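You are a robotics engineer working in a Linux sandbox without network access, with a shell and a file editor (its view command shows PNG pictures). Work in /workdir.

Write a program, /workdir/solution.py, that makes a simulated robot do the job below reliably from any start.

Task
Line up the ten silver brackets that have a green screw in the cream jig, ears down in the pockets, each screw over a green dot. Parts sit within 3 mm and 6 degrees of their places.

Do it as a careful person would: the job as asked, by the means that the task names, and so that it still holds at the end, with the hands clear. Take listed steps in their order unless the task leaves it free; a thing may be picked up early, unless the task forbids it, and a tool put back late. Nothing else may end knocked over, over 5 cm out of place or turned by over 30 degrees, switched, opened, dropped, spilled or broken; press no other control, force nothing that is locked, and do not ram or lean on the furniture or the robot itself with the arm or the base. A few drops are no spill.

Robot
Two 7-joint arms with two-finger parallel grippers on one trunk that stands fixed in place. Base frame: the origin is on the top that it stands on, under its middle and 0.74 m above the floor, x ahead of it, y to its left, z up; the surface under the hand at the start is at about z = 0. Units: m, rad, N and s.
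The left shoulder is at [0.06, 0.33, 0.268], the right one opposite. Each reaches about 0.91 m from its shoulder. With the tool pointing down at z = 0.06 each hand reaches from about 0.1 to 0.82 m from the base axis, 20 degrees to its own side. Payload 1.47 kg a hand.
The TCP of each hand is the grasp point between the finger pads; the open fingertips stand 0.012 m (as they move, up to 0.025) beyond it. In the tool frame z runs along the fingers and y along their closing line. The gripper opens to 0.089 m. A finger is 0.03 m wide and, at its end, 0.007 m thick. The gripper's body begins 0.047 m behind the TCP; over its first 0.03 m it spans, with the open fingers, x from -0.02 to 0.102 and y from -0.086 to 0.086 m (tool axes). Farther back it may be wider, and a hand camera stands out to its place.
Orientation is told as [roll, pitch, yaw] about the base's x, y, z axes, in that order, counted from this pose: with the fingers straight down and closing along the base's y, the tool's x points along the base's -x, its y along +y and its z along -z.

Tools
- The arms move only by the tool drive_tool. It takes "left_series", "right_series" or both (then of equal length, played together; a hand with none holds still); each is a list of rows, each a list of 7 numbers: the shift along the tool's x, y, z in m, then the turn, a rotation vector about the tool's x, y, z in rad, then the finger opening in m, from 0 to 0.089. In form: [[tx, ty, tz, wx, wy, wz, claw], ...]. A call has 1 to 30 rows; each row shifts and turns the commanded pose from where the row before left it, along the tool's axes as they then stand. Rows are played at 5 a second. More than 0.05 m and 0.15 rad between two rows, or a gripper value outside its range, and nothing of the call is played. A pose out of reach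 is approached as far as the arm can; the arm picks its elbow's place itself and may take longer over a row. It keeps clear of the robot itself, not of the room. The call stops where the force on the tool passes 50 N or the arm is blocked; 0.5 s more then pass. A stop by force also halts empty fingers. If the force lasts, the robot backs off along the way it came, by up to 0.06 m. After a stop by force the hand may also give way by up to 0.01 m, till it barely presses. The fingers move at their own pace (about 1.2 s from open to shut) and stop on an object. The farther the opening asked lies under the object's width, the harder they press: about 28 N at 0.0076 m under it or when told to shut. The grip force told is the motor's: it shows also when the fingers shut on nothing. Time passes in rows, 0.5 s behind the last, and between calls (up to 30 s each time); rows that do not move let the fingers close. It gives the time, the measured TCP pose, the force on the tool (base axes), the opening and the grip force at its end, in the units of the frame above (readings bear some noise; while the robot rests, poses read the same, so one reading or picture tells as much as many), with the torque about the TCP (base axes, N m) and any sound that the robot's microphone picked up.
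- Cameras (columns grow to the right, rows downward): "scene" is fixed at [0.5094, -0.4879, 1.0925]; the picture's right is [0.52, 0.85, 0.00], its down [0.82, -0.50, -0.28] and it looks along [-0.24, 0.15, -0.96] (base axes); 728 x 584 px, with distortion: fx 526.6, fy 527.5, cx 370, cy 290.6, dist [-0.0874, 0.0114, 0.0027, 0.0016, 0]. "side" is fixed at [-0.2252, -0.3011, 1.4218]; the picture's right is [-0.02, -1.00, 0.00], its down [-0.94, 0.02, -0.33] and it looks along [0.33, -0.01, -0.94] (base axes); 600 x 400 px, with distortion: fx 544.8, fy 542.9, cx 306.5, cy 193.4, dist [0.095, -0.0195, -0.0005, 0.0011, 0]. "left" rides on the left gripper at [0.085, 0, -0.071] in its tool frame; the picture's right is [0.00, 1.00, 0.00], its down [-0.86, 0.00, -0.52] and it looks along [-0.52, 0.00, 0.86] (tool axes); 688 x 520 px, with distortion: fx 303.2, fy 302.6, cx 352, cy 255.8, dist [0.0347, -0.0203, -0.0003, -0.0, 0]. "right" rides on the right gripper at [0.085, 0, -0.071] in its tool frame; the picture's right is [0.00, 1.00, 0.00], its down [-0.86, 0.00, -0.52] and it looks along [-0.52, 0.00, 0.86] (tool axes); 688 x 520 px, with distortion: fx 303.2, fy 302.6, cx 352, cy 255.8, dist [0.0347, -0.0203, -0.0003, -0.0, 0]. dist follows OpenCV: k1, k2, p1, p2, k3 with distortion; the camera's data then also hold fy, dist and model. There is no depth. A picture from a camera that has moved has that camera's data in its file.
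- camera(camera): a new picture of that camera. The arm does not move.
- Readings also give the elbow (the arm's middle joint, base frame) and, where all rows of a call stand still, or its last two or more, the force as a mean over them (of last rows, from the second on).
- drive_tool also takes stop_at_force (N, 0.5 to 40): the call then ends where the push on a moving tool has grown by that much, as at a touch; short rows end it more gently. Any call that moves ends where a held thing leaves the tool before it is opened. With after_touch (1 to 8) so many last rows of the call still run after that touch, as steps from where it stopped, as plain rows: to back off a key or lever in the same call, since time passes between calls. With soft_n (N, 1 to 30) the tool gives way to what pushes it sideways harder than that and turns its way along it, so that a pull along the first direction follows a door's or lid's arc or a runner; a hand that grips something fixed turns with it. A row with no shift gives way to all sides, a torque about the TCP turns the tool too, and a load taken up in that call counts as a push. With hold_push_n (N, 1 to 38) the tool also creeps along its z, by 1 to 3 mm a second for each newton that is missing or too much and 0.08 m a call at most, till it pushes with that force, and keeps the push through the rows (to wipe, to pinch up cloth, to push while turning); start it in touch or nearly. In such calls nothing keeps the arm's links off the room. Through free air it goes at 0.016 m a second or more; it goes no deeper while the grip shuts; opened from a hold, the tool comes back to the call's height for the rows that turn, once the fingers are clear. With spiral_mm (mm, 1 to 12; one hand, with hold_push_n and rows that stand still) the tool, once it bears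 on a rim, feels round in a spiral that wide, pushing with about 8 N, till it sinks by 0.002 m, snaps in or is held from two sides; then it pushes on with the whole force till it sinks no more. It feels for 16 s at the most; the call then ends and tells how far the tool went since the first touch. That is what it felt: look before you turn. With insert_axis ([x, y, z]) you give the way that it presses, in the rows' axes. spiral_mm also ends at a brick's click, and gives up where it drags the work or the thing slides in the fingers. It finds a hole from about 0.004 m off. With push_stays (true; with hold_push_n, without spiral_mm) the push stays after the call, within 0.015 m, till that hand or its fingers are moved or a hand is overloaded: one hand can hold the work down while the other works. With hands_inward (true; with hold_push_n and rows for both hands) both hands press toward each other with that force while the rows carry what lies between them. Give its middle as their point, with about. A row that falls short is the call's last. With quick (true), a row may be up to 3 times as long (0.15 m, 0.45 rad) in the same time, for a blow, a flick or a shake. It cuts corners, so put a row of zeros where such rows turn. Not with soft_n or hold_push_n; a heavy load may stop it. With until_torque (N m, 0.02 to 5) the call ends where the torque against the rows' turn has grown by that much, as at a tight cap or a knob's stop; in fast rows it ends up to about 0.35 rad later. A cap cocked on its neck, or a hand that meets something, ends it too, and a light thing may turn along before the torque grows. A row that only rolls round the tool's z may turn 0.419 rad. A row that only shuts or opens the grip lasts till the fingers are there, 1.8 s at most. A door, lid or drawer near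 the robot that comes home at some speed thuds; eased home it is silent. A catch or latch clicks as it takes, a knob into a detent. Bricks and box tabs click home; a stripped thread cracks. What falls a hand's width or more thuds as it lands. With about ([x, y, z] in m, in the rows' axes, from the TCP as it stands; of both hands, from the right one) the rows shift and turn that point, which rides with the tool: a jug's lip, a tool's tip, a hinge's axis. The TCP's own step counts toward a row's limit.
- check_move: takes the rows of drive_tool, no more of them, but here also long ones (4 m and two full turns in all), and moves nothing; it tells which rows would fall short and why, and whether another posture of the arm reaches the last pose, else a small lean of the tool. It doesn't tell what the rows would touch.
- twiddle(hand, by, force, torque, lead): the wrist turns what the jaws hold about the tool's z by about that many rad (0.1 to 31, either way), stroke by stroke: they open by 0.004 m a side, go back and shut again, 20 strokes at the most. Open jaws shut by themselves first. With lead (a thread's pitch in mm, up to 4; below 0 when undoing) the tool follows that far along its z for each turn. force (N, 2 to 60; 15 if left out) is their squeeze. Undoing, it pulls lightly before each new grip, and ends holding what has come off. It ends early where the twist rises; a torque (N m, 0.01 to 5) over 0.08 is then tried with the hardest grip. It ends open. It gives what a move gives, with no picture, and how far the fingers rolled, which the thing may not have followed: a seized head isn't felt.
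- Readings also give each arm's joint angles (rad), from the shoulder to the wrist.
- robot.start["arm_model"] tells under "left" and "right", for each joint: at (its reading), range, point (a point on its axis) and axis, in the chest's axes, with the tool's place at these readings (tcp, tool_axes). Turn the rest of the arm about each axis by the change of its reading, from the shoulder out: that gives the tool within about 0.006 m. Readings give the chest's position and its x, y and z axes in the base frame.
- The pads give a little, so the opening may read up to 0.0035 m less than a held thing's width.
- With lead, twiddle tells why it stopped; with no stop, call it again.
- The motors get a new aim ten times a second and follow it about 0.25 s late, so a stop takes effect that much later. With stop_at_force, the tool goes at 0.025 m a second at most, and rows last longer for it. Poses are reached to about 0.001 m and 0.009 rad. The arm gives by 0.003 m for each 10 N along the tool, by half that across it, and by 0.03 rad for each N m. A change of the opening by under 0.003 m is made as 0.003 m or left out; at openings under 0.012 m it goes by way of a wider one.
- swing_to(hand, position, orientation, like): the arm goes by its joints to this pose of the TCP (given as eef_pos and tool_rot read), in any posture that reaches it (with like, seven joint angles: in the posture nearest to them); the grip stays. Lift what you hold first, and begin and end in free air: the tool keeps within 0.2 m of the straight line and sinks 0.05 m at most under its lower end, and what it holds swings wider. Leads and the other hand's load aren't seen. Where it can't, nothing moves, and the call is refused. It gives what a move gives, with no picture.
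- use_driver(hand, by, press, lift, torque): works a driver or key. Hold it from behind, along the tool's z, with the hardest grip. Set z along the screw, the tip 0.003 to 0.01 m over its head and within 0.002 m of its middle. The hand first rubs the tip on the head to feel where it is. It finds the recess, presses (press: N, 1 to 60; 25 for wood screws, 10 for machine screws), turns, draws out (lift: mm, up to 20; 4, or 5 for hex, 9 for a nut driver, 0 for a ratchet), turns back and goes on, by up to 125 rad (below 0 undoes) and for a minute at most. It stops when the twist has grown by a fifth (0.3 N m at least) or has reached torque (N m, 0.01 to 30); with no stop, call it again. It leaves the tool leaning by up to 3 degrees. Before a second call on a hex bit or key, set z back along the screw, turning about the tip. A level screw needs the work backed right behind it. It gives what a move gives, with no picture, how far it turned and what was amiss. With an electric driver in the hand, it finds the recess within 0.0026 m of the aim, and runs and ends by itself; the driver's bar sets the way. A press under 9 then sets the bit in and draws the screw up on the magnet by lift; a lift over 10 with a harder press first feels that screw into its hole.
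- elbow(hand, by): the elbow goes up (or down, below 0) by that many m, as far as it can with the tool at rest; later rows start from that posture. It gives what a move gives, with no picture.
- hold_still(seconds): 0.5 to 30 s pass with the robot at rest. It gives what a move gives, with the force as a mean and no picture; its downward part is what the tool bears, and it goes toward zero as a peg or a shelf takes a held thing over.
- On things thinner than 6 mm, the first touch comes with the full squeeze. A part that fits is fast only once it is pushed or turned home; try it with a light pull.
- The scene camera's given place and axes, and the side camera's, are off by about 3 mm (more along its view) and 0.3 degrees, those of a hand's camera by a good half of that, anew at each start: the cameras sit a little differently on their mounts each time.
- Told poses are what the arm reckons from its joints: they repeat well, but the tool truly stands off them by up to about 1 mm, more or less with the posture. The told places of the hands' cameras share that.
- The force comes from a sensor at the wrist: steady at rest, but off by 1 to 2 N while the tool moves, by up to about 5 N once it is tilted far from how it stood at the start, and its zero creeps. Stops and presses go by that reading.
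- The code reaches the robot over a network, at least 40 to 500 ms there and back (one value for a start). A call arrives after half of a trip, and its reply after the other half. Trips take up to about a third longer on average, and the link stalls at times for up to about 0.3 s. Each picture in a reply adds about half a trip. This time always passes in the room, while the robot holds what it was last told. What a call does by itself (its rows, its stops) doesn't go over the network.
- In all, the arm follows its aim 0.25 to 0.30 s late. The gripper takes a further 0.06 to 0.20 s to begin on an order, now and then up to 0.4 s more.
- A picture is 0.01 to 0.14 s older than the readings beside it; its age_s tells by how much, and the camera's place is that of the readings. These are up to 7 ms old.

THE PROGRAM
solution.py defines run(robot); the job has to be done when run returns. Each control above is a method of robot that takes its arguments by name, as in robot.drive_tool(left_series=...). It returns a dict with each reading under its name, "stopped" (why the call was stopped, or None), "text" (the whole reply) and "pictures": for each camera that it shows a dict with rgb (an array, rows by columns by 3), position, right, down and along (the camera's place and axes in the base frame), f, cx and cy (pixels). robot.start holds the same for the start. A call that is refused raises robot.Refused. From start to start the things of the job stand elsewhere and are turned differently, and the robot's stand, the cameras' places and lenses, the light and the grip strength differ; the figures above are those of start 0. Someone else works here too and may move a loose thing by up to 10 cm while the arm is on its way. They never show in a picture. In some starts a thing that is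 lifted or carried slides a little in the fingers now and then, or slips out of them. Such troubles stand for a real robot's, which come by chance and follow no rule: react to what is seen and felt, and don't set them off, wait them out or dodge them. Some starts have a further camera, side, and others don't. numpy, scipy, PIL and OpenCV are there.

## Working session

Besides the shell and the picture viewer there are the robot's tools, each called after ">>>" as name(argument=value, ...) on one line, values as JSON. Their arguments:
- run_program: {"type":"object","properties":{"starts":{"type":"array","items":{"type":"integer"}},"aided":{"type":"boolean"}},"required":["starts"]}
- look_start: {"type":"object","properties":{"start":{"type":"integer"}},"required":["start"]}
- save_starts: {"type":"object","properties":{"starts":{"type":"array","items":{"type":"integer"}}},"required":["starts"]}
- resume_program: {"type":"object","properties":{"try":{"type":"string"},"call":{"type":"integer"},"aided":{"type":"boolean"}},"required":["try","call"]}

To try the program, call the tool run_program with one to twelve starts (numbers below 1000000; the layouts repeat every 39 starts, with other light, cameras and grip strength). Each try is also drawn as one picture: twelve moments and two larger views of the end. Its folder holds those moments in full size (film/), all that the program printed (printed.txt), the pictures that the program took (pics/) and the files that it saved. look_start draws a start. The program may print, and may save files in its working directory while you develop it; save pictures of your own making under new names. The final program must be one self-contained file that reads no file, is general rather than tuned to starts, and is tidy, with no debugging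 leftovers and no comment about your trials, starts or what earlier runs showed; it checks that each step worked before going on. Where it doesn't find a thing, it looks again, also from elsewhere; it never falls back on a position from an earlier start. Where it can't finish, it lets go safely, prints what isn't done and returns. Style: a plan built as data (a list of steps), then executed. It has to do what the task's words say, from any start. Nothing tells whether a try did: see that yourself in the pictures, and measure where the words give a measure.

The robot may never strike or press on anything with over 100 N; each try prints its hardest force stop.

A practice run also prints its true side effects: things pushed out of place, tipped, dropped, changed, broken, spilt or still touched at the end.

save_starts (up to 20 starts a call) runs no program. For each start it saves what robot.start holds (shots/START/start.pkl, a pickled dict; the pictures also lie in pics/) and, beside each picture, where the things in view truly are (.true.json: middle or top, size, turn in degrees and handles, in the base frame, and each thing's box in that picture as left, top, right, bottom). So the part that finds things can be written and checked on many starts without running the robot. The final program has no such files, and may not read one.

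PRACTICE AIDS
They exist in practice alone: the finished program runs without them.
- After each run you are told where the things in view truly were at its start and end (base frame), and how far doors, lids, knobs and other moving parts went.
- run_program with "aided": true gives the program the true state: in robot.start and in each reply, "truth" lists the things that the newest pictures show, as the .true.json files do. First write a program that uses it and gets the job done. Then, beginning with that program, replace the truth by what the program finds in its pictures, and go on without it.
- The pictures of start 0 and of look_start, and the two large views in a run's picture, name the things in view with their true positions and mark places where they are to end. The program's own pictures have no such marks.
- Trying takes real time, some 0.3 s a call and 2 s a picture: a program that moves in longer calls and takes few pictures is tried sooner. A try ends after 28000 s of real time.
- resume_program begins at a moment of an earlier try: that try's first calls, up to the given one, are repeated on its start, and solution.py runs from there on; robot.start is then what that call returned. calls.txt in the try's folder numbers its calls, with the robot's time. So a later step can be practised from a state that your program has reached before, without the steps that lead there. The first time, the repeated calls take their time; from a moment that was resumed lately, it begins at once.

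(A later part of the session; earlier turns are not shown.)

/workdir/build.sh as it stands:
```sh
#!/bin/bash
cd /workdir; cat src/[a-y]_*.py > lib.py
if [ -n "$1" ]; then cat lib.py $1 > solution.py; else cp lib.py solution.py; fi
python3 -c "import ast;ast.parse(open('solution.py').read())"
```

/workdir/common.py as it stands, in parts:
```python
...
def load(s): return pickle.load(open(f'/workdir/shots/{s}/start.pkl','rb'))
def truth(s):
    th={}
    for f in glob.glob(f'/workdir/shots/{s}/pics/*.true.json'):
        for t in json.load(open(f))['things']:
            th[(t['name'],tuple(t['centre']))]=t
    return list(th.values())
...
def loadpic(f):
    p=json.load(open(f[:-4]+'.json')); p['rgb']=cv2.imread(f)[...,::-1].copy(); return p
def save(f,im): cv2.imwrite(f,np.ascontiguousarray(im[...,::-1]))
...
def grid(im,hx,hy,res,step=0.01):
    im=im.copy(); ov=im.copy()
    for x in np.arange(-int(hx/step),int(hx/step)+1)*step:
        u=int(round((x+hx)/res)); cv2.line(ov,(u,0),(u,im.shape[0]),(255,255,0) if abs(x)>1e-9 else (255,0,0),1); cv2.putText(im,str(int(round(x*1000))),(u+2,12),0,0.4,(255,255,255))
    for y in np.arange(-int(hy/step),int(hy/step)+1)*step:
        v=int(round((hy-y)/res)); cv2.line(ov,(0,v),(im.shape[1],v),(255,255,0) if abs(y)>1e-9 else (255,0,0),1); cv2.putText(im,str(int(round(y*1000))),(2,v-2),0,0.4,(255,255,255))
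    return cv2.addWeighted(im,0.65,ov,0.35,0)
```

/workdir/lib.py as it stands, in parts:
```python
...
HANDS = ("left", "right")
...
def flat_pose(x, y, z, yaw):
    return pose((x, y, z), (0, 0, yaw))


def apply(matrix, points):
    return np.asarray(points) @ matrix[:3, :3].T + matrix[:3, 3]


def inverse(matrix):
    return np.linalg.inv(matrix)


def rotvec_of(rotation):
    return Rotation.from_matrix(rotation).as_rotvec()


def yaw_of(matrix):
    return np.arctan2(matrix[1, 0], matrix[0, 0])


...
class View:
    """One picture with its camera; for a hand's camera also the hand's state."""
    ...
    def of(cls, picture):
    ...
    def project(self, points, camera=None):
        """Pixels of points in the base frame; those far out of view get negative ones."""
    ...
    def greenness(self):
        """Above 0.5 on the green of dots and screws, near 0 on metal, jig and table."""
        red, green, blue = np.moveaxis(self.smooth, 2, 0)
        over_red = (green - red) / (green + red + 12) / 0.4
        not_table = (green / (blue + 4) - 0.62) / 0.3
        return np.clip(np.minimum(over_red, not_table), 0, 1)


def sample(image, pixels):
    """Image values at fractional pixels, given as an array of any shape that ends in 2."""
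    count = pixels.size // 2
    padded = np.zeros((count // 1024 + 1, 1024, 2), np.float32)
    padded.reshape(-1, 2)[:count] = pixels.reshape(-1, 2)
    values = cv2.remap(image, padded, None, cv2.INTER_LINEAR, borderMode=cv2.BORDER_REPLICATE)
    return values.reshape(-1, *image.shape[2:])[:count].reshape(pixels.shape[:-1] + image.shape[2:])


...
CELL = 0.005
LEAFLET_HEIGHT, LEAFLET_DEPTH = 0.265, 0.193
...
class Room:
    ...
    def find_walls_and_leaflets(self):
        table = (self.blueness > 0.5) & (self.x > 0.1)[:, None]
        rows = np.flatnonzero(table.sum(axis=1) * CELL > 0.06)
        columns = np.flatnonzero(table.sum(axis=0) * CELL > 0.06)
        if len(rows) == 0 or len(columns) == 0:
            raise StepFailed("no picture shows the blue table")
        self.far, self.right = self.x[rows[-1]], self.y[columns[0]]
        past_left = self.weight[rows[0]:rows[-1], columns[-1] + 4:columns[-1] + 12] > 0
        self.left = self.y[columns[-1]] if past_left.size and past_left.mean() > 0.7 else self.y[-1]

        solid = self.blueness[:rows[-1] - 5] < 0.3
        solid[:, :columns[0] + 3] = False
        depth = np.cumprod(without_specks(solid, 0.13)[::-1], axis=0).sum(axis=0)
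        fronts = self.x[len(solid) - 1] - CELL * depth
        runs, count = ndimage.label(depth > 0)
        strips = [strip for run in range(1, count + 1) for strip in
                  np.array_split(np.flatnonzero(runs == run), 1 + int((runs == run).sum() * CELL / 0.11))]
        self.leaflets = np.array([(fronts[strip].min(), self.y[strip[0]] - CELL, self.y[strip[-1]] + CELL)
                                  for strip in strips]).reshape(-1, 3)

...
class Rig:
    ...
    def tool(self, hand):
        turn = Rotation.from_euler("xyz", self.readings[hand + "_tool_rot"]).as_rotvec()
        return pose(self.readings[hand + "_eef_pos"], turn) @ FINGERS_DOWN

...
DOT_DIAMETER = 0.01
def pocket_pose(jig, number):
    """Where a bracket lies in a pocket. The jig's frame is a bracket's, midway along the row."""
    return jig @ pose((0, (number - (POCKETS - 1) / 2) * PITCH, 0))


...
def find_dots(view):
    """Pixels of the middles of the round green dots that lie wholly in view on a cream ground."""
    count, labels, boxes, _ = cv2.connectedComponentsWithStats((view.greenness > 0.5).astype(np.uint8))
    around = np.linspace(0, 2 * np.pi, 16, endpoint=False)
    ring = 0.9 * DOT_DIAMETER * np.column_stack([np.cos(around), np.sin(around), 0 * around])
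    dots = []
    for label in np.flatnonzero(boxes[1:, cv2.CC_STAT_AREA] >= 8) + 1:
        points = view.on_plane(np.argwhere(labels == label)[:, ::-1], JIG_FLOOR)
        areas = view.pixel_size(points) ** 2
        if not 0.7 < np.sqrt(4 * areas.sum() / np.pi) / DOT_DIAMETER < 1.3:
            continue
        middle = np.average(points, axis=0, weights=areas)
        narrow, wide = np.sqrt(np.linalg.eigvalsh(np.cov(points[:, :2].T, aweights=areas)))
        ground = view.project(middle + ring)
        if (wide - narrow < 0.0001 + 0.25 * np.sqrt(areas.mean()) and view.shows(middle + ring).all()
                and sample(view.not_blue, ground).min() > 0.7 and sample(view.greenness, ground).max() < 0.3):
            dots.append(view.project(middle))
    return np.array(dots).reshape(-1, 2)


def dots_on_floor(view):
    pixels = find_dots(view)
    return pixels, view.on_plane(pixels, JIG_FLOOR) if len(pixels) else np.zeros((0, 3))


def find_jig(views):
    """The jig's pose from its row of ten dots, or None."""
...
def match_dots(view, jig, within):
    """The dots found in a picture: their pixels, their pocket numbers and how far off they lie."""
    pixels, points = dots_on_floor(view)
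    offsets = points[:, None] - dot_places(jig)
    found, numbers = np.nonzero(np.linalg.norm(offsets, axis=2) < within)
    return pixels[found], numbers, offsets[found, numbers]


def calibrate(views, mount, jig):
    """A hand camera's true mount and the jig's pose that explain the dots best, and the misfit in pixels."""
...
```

```bash
cd /workdir && python3 - <<'EOF'
s=open('src/d_view.py').read()
a=s.index("        over_red ="); b=s.index("def sample(")
s=s[:a]+'''        return np.clip((green - 0.65 * red - 0.35 * blue) / (red + green + blue + 30) / 0.15, 0, 1)


'''+s[b:]
open('src/d_view.py','w').write(s)
s=open('src/e_room.py').read()
s=s.replace("fronts = self.x[len(solid) - 1] - CELL * depth","fronts = np.maximum(self.x[len(solid) - 1] - CELL * depth, self.far - LEAFLET_DEPTH - 0.04)")
open('src/e_room.py','w').write(s)
EOF
./build.sh x_run1.py; python3 - <<'EOF'
import cv2,numpy as np,glob
from lib import *
from common import *
for d in ('007_start0','007_start9'):
  fs=sorted(glob.glob(f'runs/{d}/pics/0*.png'))[4:];vs=[]
  for f in fs:
    v=View.of(loadpic(f)); v.covered=np.zeros((520,688),np.float32); vs.append(v)
    print(dots_on_floor(v)[1][:,:2].round(3).tolist())
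  print(find_jig(vs))
cv2.imwrite('v/a.png',np.hstack([vs[2].greenness*255,vs[3].greenness*255]))
EOF
```

```text
[[0.318, 0.487], [0.317, 0.435]]
[[0.317, 0.488], [0.317, 0.436]]
[]
[[0.309, -0.434], [0.309, -0.394], [0.308, -0.354], [0.309, -0.314], [0.308, -0.274], [0.309, -0.234]]
[[0.309, -0.475], [0.309, -0.395]]
[[0.309, -0.473]]
None
[[0.27, 0.743]]
[[0.259, 0.096], [0.26, 0.136], [0.27, 0.694]]
[[0.257, 0.137], [0.258, 0.098], [0.257, 0.057], [0.257, 0.017], [0.258, -0.023], [0.258, -0.064], [0.257, -0.104], [0.257, -0.144], [0.257, -0.184], [0.257, -0.224]]
[]
[[0.256, -0.223]]
[[ 9.99999995e-01 -1.00833102e-04  0.00000000e+00  2.49087917e-01]
 [ 1.00833102e-04  9.99999995e-01  0.00000000e+00 -5.65530418e-02]
 [ 0.00000000e+00  0.00000000e+00  1.00000000e+00  8.00000000e-03]
 [ 0.00000000e+00  0.00000000e+00  0.00000000e+00  1.00000000e+00]][ WARN:0@0.542] global loadsave.cpp:1063 imwrite_ Unsupported depth image for selected encoder is fallbacked to CV_8U.
```

>>> run_program(starts=[0,9,14], aided=true)

```text
start 0: the program crashed; ended at 37 s after 21 calls; force stops 0; side effects: none; picture: runs/008_start0/film.png
truly, at the start (base frame, m): zinc bracket middle [0.157, -0.19, 0.01], turned 157.0 degrees; zinc bracket middle [0.183, 0.061, 0.01], turned -104.0 degrees; zinc bracket middle [0.407, 0.082, 0.01], turned -46.0 degrees; zinc bracket middle [0.291, 0.014, 0.01], turned -67.0 degrees; zinc bracket middle [0.44, -0.217, 0.01], turned -11.0 degrees; zinc bracket middle [0.439, -0.374, 0.01], turned 17.0 degrees; zinc bracket middle [0.364, -0.638, 0.01], turned 10.0 degrees; zinc bracket middle [0.327, -0.752, 0.01], turned 68.0 degrees; zinc bracket middle [0.114, -0.689, 0.01], turned 30.0 degrees; zinc bracket middle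 [0.136, -0.51, 0.01], turned 157.0 degrees; bare zinc bracket middle [0.455, -0.142, 0.01], turned 3.0 degrees; socket face middle [0.305, 0.143, 0.009], turned 5.0 degrees; wall plate middle [0.43, 0.258, 0.021], turned -90.0 degrees; leaflet middle [0.624, -0.396, 0.133], turned -90.0 degrees; tinned contact middle [0.28, 0.233, 0.015], turned 0.0 degrees
truly, at the end (base frame, m): zinc bracket middle [0.157, -0.19, 0.01], turned 157.0 degrees; zinc bracket middle [0.183, 0.061, 0.01], turned -104.0 degrees; zinc bracket middle [0.407, 0.082, 0.01], turned -46.0 degrees; zinc bracket middle [0.291, 0.014, 0.01], turned -67.0 degrees; zinc bracket middle [0.44, -0.217, 0.01], turned -11.0 degrees; zinc bracket middle [0.439, -0.374, 0.01], turned 17.0 degrees; zinc bracket middle [0.364, -0.638, 0.01], turned 10.0 degrees; zinc bracket middle [0.327, -0.752, 0.01], turned 68.0 degrees; zinc bracket middle [0.114, -0.689, 0.01], turned 30.0 degrees; zinc bracket middle [0.136, -0.51, 0.01], turned 157.0 degrees; bare zinc bracket middle [0.455, -0.557, 0.01], turned 171.0 degrees; brass contact middle [0.28, 0.323, 0.015], turned 0.0 degrees; brass contact middle [0.28, 0.293, 0.015], turned 0.0 degrees; tinned contact middle [0.28, 0.263, 0.015], turned 0.0 degrees
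54] err 0.01 0.001 1.6 None
swing right True [ 0.5  -0.23  0.01 -0.02  0.    0.25 -0.54] err 0.01 0.002 1.6 None
swing left True [-0.26 -0.26 -0.25  0.2  -0.03  0.04  1.08] err 0.07 0.004 3.0 None
swing left True [-0.32 -0.26 -0.18  0.2  -0.05  0.04  1.09] err 0.07 0.006 2.2 None
swing left True [-0.33 -0.25 -0.18  0.2  -0.03  0.04  1.07] err 0.04 0.003 2.2 None
look 0.55 True
swing left True [ 0.11 -0.24  0.2   0.18  0.03  0.07  0.31] err 0.03 0.004 2.6 None
swing left True [ 0.14 -0.24  0.18  0.18  0.02  0.07  0.32] err 0.03 0.006 1.3 None
look 0.30000000000000004 True
swing left True [ 0.28  0.15  0.43 -0.11  0.27 -0.06  0.61] err 0.02 0.004 2.1 None
look 0.050000000000000044 True
swing left True [-0.09 -0.16 -0.16 -0.08 -0.1   0.25 -1.  ] err 0.01 0.002 2.7 None
swing left True [-0.08 -0.15 -0.17 -0.08 -0.1   0.25 -0.99] err 0.0 0.001 2.1 None
swing right True [-0.    0.15  0.08  0.29  0.06 -0.45  1.63] err 0.04 0.008 2.8 None
look -0.19999999999999996 True
swing right True [-0.26  0.26 -0.42 -0.18 -0.24 -0.11 -0.59] err 0.01 0.002 2.9 None
look -0.44999999999999996 True
swing right True [-0.01  0.06 -0.05 -0.05 -0.   -0.01 -1.63] err 0.01 0.001 4.1 None
swing right True [-0.01  0.06 -0.04 -0.05  0.   -0.02 -1.63] err 0.01 0.001 2.8 None
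look -0.7 True
-0.8400000000000076 0.7400000000000009 [[ 0.525 -0.61  -0.495]
 [ 0.525 -0.5   -0.39 ]
 [ 0.525 -0.395 -0.285]
 [ 0.525 -0.29  -0.18 ]
 [ 0.54   0.265  0.38 ]
 [ 0.54   0.375  0.485]
 [ 0.54   0.48   0.59 ]
 [ 0.54   0.585  0.695]
 [ 0.507  0.795  0.9  ]
 [ 0.507  0.895  1.   ]
 [ 0.507  0.995  1.1  ]
 [ 0.507  1.095  1.2  ]]
None
Traceback (most recent call last):
  File "solution.py", line 871, in run
    D=dot_places(jig); D=D[np.argsort(D[:,1])]; tgt=D[3] if h=='right' else D[6]
  File "solution.py", line 693, in dot_places
    return np.array([apply(pocket_pose(jig, number), DOT_IN_POCKET) for number in range(POCKETS)])
                           ~~~~~~~~~~~^^^^^^^^^^^^^
  File "solution.py", line 689, in pocket_pose
    return jig @ pose((0, (number - (POCKETS - 1) / 2) * PITCH, 0))
           ~~~~^~~~~~~~~~~~~~~~~~~~~~~~~~~~~~~~~~~~~~~~~~~~~~~~~~~~
ValueError: matmul: Input operand 0 does not have enough dimensions (has 0, gufunc core with signature (n?,k),(k,m?)->(n?,m?) requires 1)

start 9: the program ran to its end; ended at 111 s after 67 calls; force stops 0; side effects: none; picture: runs/008_start9/film.png
truly, at the start (base frame, m): zinc bracket middle [0.092, 0.231, 0.01], turned -165.0 degrees; zinc bracket middle [0.226, 0.322, 0.01], turned 3.0 degrees; zinc bracket middle [0.379, 0.245, 0.01], turned -114.0 degrees; zinc bracket middle [0.147, 0.037, 0.01], turned 73.0 degrees; zinc bracket middle [0.412, 0.014, 0.01], turned 0.0 degrees; zinc bracket middle [0.419, -0.108, 0.01], turned 164.0 degrees; zinc bracket middle [0.175, -0.409, 0.01], turned -151.0 degrees; zinc bracket middle [0.309, -0.394, 0.01], turned 151.0 degrees; zinc bracket middle [0.053, -0.217, 0.01], turned -18.0 degrees; zinc bracket middle [0.46,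 -0.397, 0.01], turned -139.0 degrees; bare zinc bracket middle [0.405, 0.108, 0.01], turned 3.0 degrees; leaflet middle [0.592, -0.004, 0.133], turned -90.0 degrees; bare zinc bracket middle [0.405, -0.307, 0.01], turned 171.0 degrees; socket face middle [0.255, 0.393, 0.009], turned 5.0 degrees
truly, at the end (base frame, m): zinc bracket middle [0.092, 0.231, 0.01], turned -165.0 degrees; zinc bracket middle [0.226, 0.322, 0.01], turned 3.0 degrees; zinc bracket middle [0.379, 0.245, 0.01], turned -114.0 degrees; zinc bracket middle [0.147, 0.037, 0.01], turned 73.0 degrees; zinc bracket middle [0.412, 0.014, 0.01], turned 0.0 degrees; zinc bracket middle [0.419, -0.108, 0.01], turned 164.0 degrees; zinc bracket middle [0.175, -0.409, 0.01], turned -151.0 degrees; zinc bracket middle [0.309, -0.394, 0.01], turned 151.0 degrees; zinc bracket middle [0.053, -0.217, 0.01], turned -18.0 degrees; zinc bracket middle [0.46, -0.397, 0.01], turned -139.0 degrees; bare zinc bracket middle [0.405, 0.108, 0.01], turned 3.0 degrees; socket face middle [0.255, 0.393, 0.009], turned 5.0 degrees; wall plate middle [0.38, 0.508, 0.021], turned -90.0 degrees; leaflet middle [0.592, -0.004, 0.133], turned -90.0 degrees; tinned contact middle [0.23, 0.483, 0.015], turned 0.0 degrees; tinned contact middle [0.23, 0.513, 0.015], turned 0.0 degrees
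0.1   0.01 -0.02  0.03  0.11  1.96] err 0.01 0.001 3.2 None
right [ 0.0002 -0.0012  0.0034] [-0.0013  0.001   0.0018] [ 0.249  -0.0576  0.008 ] 0.0018079944951496958 60 0.1474155764787686
swing right True [-0.19 -0.17 -0.11 -0.23 -0.06  0.41 -0.63] err 0.01 0.002 2.3 None
swing right True [-0.18 -0.17 -0.11 -0.23 -0.06  0.41 -0.62] err 0.01 0.002 1.7 None
swing right True [-0.18 -0.17 -0.11 -0.23 -0.07  0.41 -0.62] err 0.0 0.001 1.7 None
swing left True [ 0.17  0.29  0.18  0.19  0.03 -0.48  0.19] err 0.01 0.001 1.8 None
swing left True [ 0.18  0.28  0.17  0.19  0.03 -0.48  0.19] err 0.0 0.001 1.5 None
swing left True [ 0.17  0.29  0.18  0.19  0.03 -0.48  0.19] err 0.04 0.002 1.7 None
swing left True [-0.05 -0.09  0.   -0.11  0.06  0.19  1.48] err 0.04 0.002 3.1 None
swing left True [ 0.07  0.09 -0.1   0.02 -0.08 -0.09 -1.93] err 0.09 0.005 3.7 None
swing left True [-0.01  0.08 -0.01  0.02 -0.06 -0.09 -1.94] err 0.07 0.004 3.1 None
swing left True [ 0.01 -0.15  0.05 -0.03  0.08  0.18  0.77] err 0.02 0.001 2.4 None
left [ 0.0014 -0.0006  0.0027] [-0.0009 -0.0005 -0.0005] [ 0.25   -0.0564  0.008 ] -0.0009635077852417208 80 0.2454687397354305
swing left True [ 0.08 -0.04 -0.25  0.08  0.67 -0.33 -0.26] err 0.04 0.002 2.6 None
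swing left True [ 0.12 -0.03 -0.29  0.08  0.66 -0.33 -0.25] err 0.03 0.002 1.8 None
swing left True [ 0.11 -0.04 -0.28  0.08  0.65 -0.33 -0.23] err 0.06 0.004 1.7 None
swing left True [ 0.04 -0.03 -0.23  0.07  0.72 -0.32 -0.31] err 0.05 0.006 1.8 None
swing left True [ 0.12 -0.01 -0.25 -0.21  0.08 -0.09  0.81] err 0.03 0.004 2.5 None
swing left True [ 0.13  0.14 -0.02  0.08 -0.02  0.1   0.67] err 0.01 0.003 1.8 None
swing left True [-0.19 -0.01  0.03 -0.09 -0.11 -0.03  0.78] err 0.03 0.002 2.4 None
swing left True [ 0.15  0.01 -0.18  0.06  0.09  0.03  0.62] err 0.02 0.004 1.7 None
swing left True [-0.09 -0.08  0.07  0.06 -0.1  -0.02  0.85] err 0.05 0.005 2.4 None
swing left True [ 0.41 -0.16 -0.26 -0.15 -0.19 -0.13  0.35] err 0.04 0.008 2.0 None
swing left True [ 0.42 -0.19 -0.27 -0.14 -0.23 -0.14  0.39] err 0.03 0.006 1.5 None
swing left True [ 0.41 -0.19 -0.25 -0.14 -0.22 -0.15  0.38] err 0.02 0.004 1.5 None
swing left True [ 0.01 -0.03  0.05  0.05 -0.04 -0.02 -2.25] err 0.01 0.002 4.0 None
swing left True [ 0.01 -0.03  0.05  0.04 -0.03 -0.02 -2.26] err 0.02 0.005 3.6 None
swing left True [ 0.08 -0.02 -0.02 -0.05 -0.01 -0.02  0.8 ] err 0.01 0.002 2.5 None
swing left True [ 0.06 -0.05 -0.07 -0.15 -0.01 -0.04  1.48] err 0.0 0.001 3.2 None

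start 14: the program ran to its end; ended at 119 s after 69 calls; force stops 0; side effects: none; picture: runs/008_start14/film.png
truly, at the start (base frame, m): zinc bracket middle [0.192, 0.314, 0.01], turned 67.0 degrees; zinc bracket middle [0.332, 0.342, 0.01], turned 64.0 degrees; zinc bracket middle [0.568, 0.316, 0.01], turned -169.0 degrees; zinc bracket middle [0.431, 0.255, 0.01], turned -128.0 degrees; zinc bracket middle [0.465, 0.041, 0.01], turned -125.0 degrees; zinc bracket middle [0.446, -0.09, 0.01], turned -17.0 degrees; zinc bracket middle [0.33, -0.311, 0.01], turned 66.0 degrees; zinc bracket middle [0.212, -0.31, 0.01], turned -144.0 degrees; zinc bracket middle [0.143, -0.097, 0.01], turned 122.0 degrees; zinc bracket middle [0.402, -0.449, 0.01], turned 146.0 degrees; bare zinc bracket middle [0.455, -0.257, 0.01], turned 171.0 degrees; leaflet middle [0.626, -0.027, 0.133], turned -91.0 degrees; bare zinc bracket middle [0.455, 0.158, 0.01], turned 3.0 degrees; socket face middle [0.305, 0.443, 0.009], turned 5.0 degrees; wall plate middle [0.43, 0.558, 0.021], turned -90.0 degrees; tinned contact middle [0.28, 0.533, 0.015], turned 0.0 degrees
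truly, at the end (base frame, m): zinc bracket middle [0.192, 0.314, 0.01], turned 67.0 degrees; zinc bracket middle [0.332, 0.342, 0.01], turned 64.0 degrees; zinc bracket middle [0.568, 0.316, 0.01], turned -169.0 degrees; zinc bracket middle [0.431, 0.255, 0.01], turned -128.0 degrees; zinc bracket middle [0.465, 0.041, 0.01], turned -125.0 degrees; zinc bracket middle [0.446, -0.09, 0.01], turned -17.0 degrees; zinc bracket middle [0.33, -0.311, 0.01], turned 66.0 degrees; zinc bracket middle [0.212, -0.31, 0.01], turned -144.0 degrees; zinc bracket middle [0.143, -0.097, 0.01], turned 122.0 degrees; zinc bracket middle [0.402, -0.449, 0.01], turned 146.0 degrees; bare zinc bracket middle [0.455, 0.158, 0.01], turned 3.0 degrees; wall plate middle [0.43, 0.558, 0.021], turned -90.0 degrees; socket face middle [0.305, 0.443, 0.009], turned 5.0 degrees; leaflet middle [0.626, -0.027, 0.133], turned -91.0 degrees; tinned contact middle [0.28, 0.533, 0.015], turned 0.0 degrees; tinned contact middle [0.28, 0.563, 0.015], turned 0.0 degrees
 0.15850699276209493
swing right True [-0.18 -0.26 -0.09 -0.16 -0.02  0.42 -0.65] err 0.02 0.003 2.5 None
swing right True [-0.17 -0.26 -0.1  -0.16 -0.03  0.43 -0.64] err 0.01 0.002 1.8 None
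swing right True [-0.19 -0.26 -0.08 -0.16 -0.02  0.43 -0.65] err 0.0 0.001 1.8 None
swing left True [ 0.13  0.28  0.16  0.2   0.03 -0.49  0.12] err 0.01 0.002 1.6 None
swing left True [ 0.14  0.27  0.15  0.2   0.03 -0.49  0.13] err 0.01 0.002 1.6 None
swing left True [ 0.14  0.28  0.15  0.2   0.03 -0.49  0.13] err 0.03 0.002 1.7 None
swing left True [-0.04 -0.08 -0.   -0.11  0.04  0.19  1.5 ] err 0.05 0.003 3.3 None
swing left True [-0.14  0.09  0.11  0.01 -0.06 -0.09 -1.94] err 0.08 0.005 3.9 None
swing left True [-0.21  0.08  0.19  0.01 -0.04 -0.09 -1.95] err 0.18 0.013 3.2 None
swing left True [ 0.02 -0.19  0.04 -0.02  0.16  0.18  0.7 ] err 0.01 0.001 2.4 None
left [-0.0004 -0.0013 -0.0017] [-0.0005  0.0003  0.0019] [ 0.3003 -0.0081  0.008 ] -0.004998593913238463 86 0.3770306796659343
swing left True [ 0.14 -0.04 -0.36  0.03  0.65 -0.35  0.69] err 0.01 0.001 2.7 None
swing left True [ 0.14 -0.04 -0.36  0.03  0.66 -0.35  0.68] err 0.02 0.002 2.0 None
swing left True [ 0.19  0.   -0.3   0.11  0.64 -0.31  0.58] err 0.01 0.001 1.8 None
swing left True [ 0.16  0.01 -0.28  0.11  0.66 -0.3   0.57] err 0.03 0.004 1.9 None
swing left True [ 0.19 -0.13 -0.16 -0.16 -0.13  0.01 -0.64] err 0.0 0.001 2.4 None
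swing left True [ 0.19 -0.13 -0.16 -0.16 -0.13  0.01 -0.65] err 0.02 0.002 1.8 None
swing left True [ 0.35 -0.01 -0.31  0.02 -0.13 -0.12 -0.69] err 0.03 0.005 1.9 None
swing left True [ 0.35  0.   -0.32  0.01 -0.12 -0.12 -0.7 ] err 0.04 0.01 1.8 None
swing left True [ 0.15 -0.02 -0.15 -0.14 -0.   -0.04  1.53] err 0.02 0.004 3.3 None
swing left True [-0.1   0.05 -0.04 -0.02  0.04  0.03  1.39] err 0.01 0.002 3.5 None
swing left True [-0.07  0.3  -0.06  0.08  0.34  0.19  1.23] err 0.02 0.001 2.9 None
swing left True [ 0.26 -0.31 -0.04 -0.43 -0.2  -0.25 -0.53] err 0.03 0.005 2.2 None
swing left True [ 0.27 -0.29 -0.06 -0.43 -0.18 -0.23 -0.56] err 0.03 0.007 1.7 None
swing left True [ 0.27 -0.29 -0.07 -0.43 -0.18 -0.23 -0.55] err 0.01 0.002 1.6 None
swing left True [-0.07  0.06 -0.03  0.14  0.04  0.06  0.8 ] err 0.02 0.003 2.6 None
swing left True [-0.01  0.01  0.04  0.1  -0.03  0.   -1.86] err 0.04 0.008 3.7 None
swing left True [ 0.    0.04 -0.    0.09  0.01  0.03 -1.87] err 0.05 0.012 3.1 None
swing left True [ 0.07 -0.05  0.01 -0.11 -0.03 -0.04  0.75] err 0.03 0.006 2.5 None
```

```bash
cd /workdir && python3 - <<'EOF'
s=open('src/h_jig.py').read()
s=s.replace("if not 0.7 < np.sqrt(4 * areas.sum() / np.pi) / DOT_DIAMETER < 1.3:","if not 0.6 < np.sqrt(4 * areas.sum() / np.pi) / DOT_DIAMETER < 1.4:")
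s=s.replace("wide - narrow < 0.0001 + 0.25 * np.sqrt(areas.mean())","wide - narrow < 0.5 * np.sqrt(areas.mean())")
s=s.replace("ring = 0.9 * DOT_DIAMETER *","ring = DOT_DIAMETER *").replace("CC_STAT_AREA] >= 8","CC_STAT_AREA] >= 6")
s=s.replace("sample(view.greenness, ground).max() < 0.3","sample(view.greenness, ground).max() < 0.4")
open('src/h_jig.py','w').write(s)
EOF
./build.sh x_run1.py; cat > x_v.py <<'EOF'
from lib import *
from common import *
import pickle
def views_of(d):
    vs,told,mount=pickle.load(open(f'runs/{d}/views.pkl','rb')); out=[]
    for v in vs:
        v=View(**v); v.rgb=v.rgb.astype(np.float32)
        if v.hand: v.camera=v.tool@mount[v.hand]
        out.append(v)
    return out,told,mount
def ortho(v,T,hx,hy,res,z):
    X,Y=np.meshgrid(np.arange(-hx,hx+1e-9,res),np.arange(hy,-hy-1e-9,-res))
    px=v.project(apply(T,np.stack([X,Y,0*X+z],-1))).astype(np.float32)
    return np.clip(cv2.remap(v.rgb,px,None,cv2.INTER_CUBIC),0,255).astype(np.uint8)
EOF
python3 - <<'EOF'
import glob
from x_v import *
import lib
for d in ('008_start0',):
  fs=sorted(glob.glob(f'runs/{d}/pics/0*.png'))[4:];vs=[]
  for f in fs:
    v=View.of(loadpic(f)); v.covered=np.zeros((520,688),np.float32); vs.append(v)
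    print(dots_on_floor(v)[1][:,:2].round(3).tolist())
  print(find_jig(vs)[:3,3])
for d in ('008_start9','008_start14'):
    vs,told,mount=views_of(d); jig=find_jig(vs)
    for h in HANDS:
        mine=[v for v in vs if v.hand==h][:-12 if h=='left' else None]
        for p in (0.0398,0.04,0.0402):
            lib.PITCH=p
            m,j,res=calibrate(mine,told[h],jig); dd=inverse(told[h])@m
            print(d,h,p,dd[:3,3].round(4),rotvec_of(dd[:3,:3]).round(4),j[:2,3].round(4),round(yaw_of(j),4),len(res),res.std().round(3))
        lib.PITCH=0.04
        m,j,res=calibrate(mine,told[h],jig)
        for v in mine:
            v.camera=v.tool@m
            px,n,o=match_dots(v,j,0.01)
            if len(n): print('   ',v.tool[:3,3].round(2),round(yaw_of(v.tool),2),n,(o.mean(0)[:2]*1000).round(2),(o.std(0)[:2]*1000).round(2))
EOF
```

```text
[[0.317, 0.486], [0.317, 0.435]]
[[0.317, 0.488], [0.317, 0.435]]
[]
[[0.309, -0.434], [0.309, -0.394], [0.309, -0.354], [0.309, -0.314], [0.308, -0.274], [0.309, -0.234], [0.308, -0.194], [0.308, -0.154], [0.308, -0.114]]
[[0.309, -0.474], [0.309, -0.435], [0.309, -0.394], [0.309, -0.355], [0.309, -0.315], [0.309, -0.275]]
[[0.309, -0.473]]
[ 0.30037372 -0.30755463  0.008     ]
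008_start9 left 0.0398 [0.0008 0.0001 0.0019] [0.0007 0.0006 0.0003] [ 0.25   -0.0554] -0.0011 24 0.189
008_start9 left 0.04 [0.0008 0.0003 0.0009] [0.0001 0.0007 0.0003] [ 0.25   -0.0563] -0.001 24 0.136
008_start9 left 0.0402 [0.0008 0.0005 0.0001] [-0.0006  0.0007  0.0003] [ 0.25   -0.0571] -0.001 24 0.11
    [0.25 0.2  0.34] -1.57 [8 9] [ 0.06 -0.03] [0.02 0.08]
    [0.25 0.15 0.34] 1.57 [9 8 7 6 5 4 3 2 1 0] [-0.02 -0.08] [0.24 0.3 ]
008_start9 right 0.0398 [ 0.0001 -0.0012  0.0041] [-0.0012  0.0017  0.0014] [ 0.2489 -0.0579] 0.0024 68 0.238
008_start9 right 0.04 [ 0.0001 -0.0012  0.0034] [-0.0017  0.0016  0.0014] [ 0.249  -0.0576] 0.0024 68 0.153
008_start9 right 0.0402 [ 0.0001 -0.0012  0.0026] [-0.0022  0.0015  0.0014] [ 0.249  -0.0573] 0.0024 68 0.202
    [ 0.25 -0.3   0.34] -1.57 [0 1 2 3] [ 0.16 -0.37] [0.21 0.16]
    [ 0.25 -0.35  0.34] 1.57 [0] [-0.43  0.03] [0. 0.]
    [ 0.24 -0.11  0.07] 0.4 [6 5 4 3 2 1 0] [0.02 0.06] [0.09 0.09]
    [ 0.26 -0.1   0.12] 1.17 [5 4 3 2 1 0] [0.05 0.03] [0.07 0.11]
    [ 0.28 -0.11  0.07] 2.74 [6 5 4 3 2 1 0] [0.01 0.01] [0.09 0.07]
    [ 0.25 -0.1   0.12] -1.17 [1 2 3 4 5 6 7 8 9] [-0.04  0.09] [0.06 0.17]
008_start14 left 0.0398 [-0.0002 -0.0017 -0.001 ] [-0.0005 -0.0003  0.0017] [ 0.3004 -0.0081] -0.0052 42 0.281
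008_start14 left 0.04 [ 0.0001 -0.0019 -0.0018] [-0.0018 -0.0008  0.0015] [ 0.3005 -0.0086] -0.0049 42 0.229
008_start14 left 0.0402 [ 0.0004 -0.0022 -0.0027] [-0.0032 -0.0012  0.0011] [ 0.3006 -0.0091] -0.0045 42 0.217
    [0.3  0.2  0.34] -1.57 [6 7 8 9] [ 0.31 -0.18] [0.22 0.13]
    [0.3  0.15 0.34] 1.57 [9 8 7 6 5 4 3 2 1 0] [ 0.21 -0.08] [0.33 0.45]
    [0.29 0.07 0.07] -0.4 [3 4 5 6 7 8 9] [-0.03 -0.04] [0.08 0.12]
008_start14 right 0.0398 [-0.0015 -0.0011  0.0017] [ 0.0006  0.0002 -0.001 ] [ 0.298  -0.0066] -0.0012 82 0.165
008_start14 right 0.04 [-0.0015 -0.001   0.0009] [ 0.0007  0.0002 -0.0011] [ 0.298  -0.0063] -0.0011 82 0.157
008_start14 right 0.0402 [-0.0015 -0.0009  0.0001] [ 0.0007  0.0002 -0.0012] [ 0.2979 -0.006 ] -0.001 82 0.185
    [ 0.3  -0.3   0.34] -1.57 [0 1 2 3 4 5 6 7] [0.22 0.11] [0.21 0.23]
    [ 0.29 -0.05  0.07] -0.4 [0 1 2 3 4 5 6 7 8] [0.05 0.02] [0.04 0.07]
    [ 0.31 -0.06  0.12] 1.17 [5 4 3 2 1 0] [-0.18 -0.03] [0.08 0.06]
    [ 0.33 -0.05  0.07] -2.74 [0 1 2 3 4 5 6 7 8] [0.02 0.03] [0.02 0.06]
    [ 0.31 -0.06  0.12] -1.17 [1 2 3 4 5 6 7 8 9] [-0.11 -0.18] [0.07 0.12]
```

```bash
cd /workdir && python3 - <<'EOF'
from x_v import *
vs,told,mount=views_of('008_start14'); jig=find_jig(vs)
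mine=[v for v in vs if v.hand=='right']; m,j,res=calibrate(mine,told['right'],jig)
ims=[]
for v in mine[-4:]:
    v.camera=v.tool@m
    T=pocket_pose(j,3)
    ims.append(grid(ortho(v,T,0.07,0.05,0.0002,0.0),0.07,0.05,0.0002))
save('v/a.png',np.vstack([np.hstack(ims[:2]),np.hstack(ims[2:])]))
EOF
```

```text
(no output)
```

View /workdir/v/a.png

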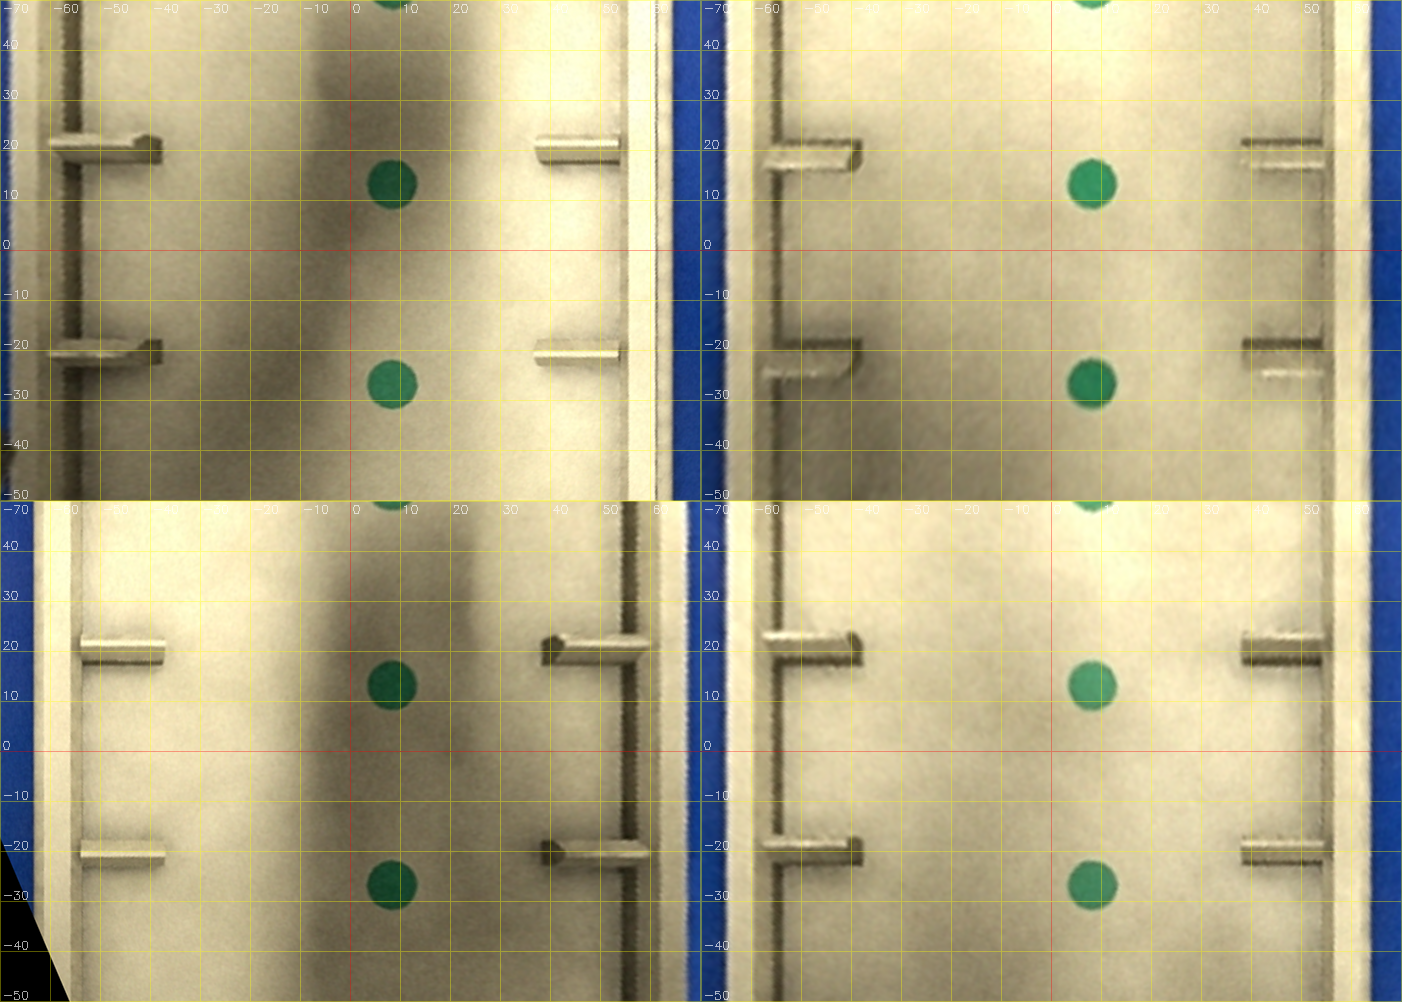

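```bash
cd /workdir && cat > src/i_bracket.py <<'EOF'
# ------------------------------------------------------ the bracket's shape

EAR_TOP, BRIDGE_TOP = 0.0012, 0.0205
EAR_HALF_OUTLINE = 0.001 * np.array([
    (50.5, 0), (50.5, 3.8), (53, 6), (53, 14), (52.2, 15.8), (50, 16.5), (45, 16.5), (43, 15.7), (42.2, 13.5),
    (42.2, 9), (45, 5.4), (41.5, 7.2), (39, 7.7), (35, 7.7), (33.2, 6)])
EAR_HOLES = 0.001 * np.array([(47.7, 11.6, 2), (47.7, -11.6, 2), (41, 0, 2.8)])  # x, y, radius
BRIDGE_OUTLINE = 0.001 * np.array([(4, 10.5), (4, 5.8), (-33, 5.8), (-33, -5.8), (33, -5.8), (33, 5.8),
                                   (12.5, 5.8), (12.5, 10.5)])
EOF
./build.sh; python3 - <<'EOF'
from x_v import *
vs,told,mount=views_of('008_start14')
T=[t for t in truth(14) if t['name']=='zinc bracket']
import itertools
ims=[]
for v in vs[-8:-4]:
    t=min(T,key=lambda t:np.linalg.norm(np.array(t['centre'][:2])-v.tool[:2,3]))
    B=flat_pose(*t['centre'][:2],0,np.radians(t['yaw']))
    row=[]
    for z in (0.0012,0.0205):
        res=0.00017;hx,hy=0.058,0.022
        im=grid(ortho(v,B,hx,hy,res,z),hx,hy,res)
        def P(p): return np.column_stack([(p[:,0]+hx)/res,(hy-p[:,1])/res]).round().astype(np.int32)
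        if z<0.01:
            for sx,sy in itertools.product((1,-1),(1,-1)): cv2.polylines(im,[P(EAR_HALF_OUTLINE*(sx,sy))],False,(255,0,0),1)
        else: cv2.polylines(im,[P(BRIDGE_OUTLINE)],True,(255,0,0),1)
        row.append(im)
    ims.append(np.hstack(row))
save('v/a.png',np.vstack(ims))
EOF
```

```text
(no output)
```

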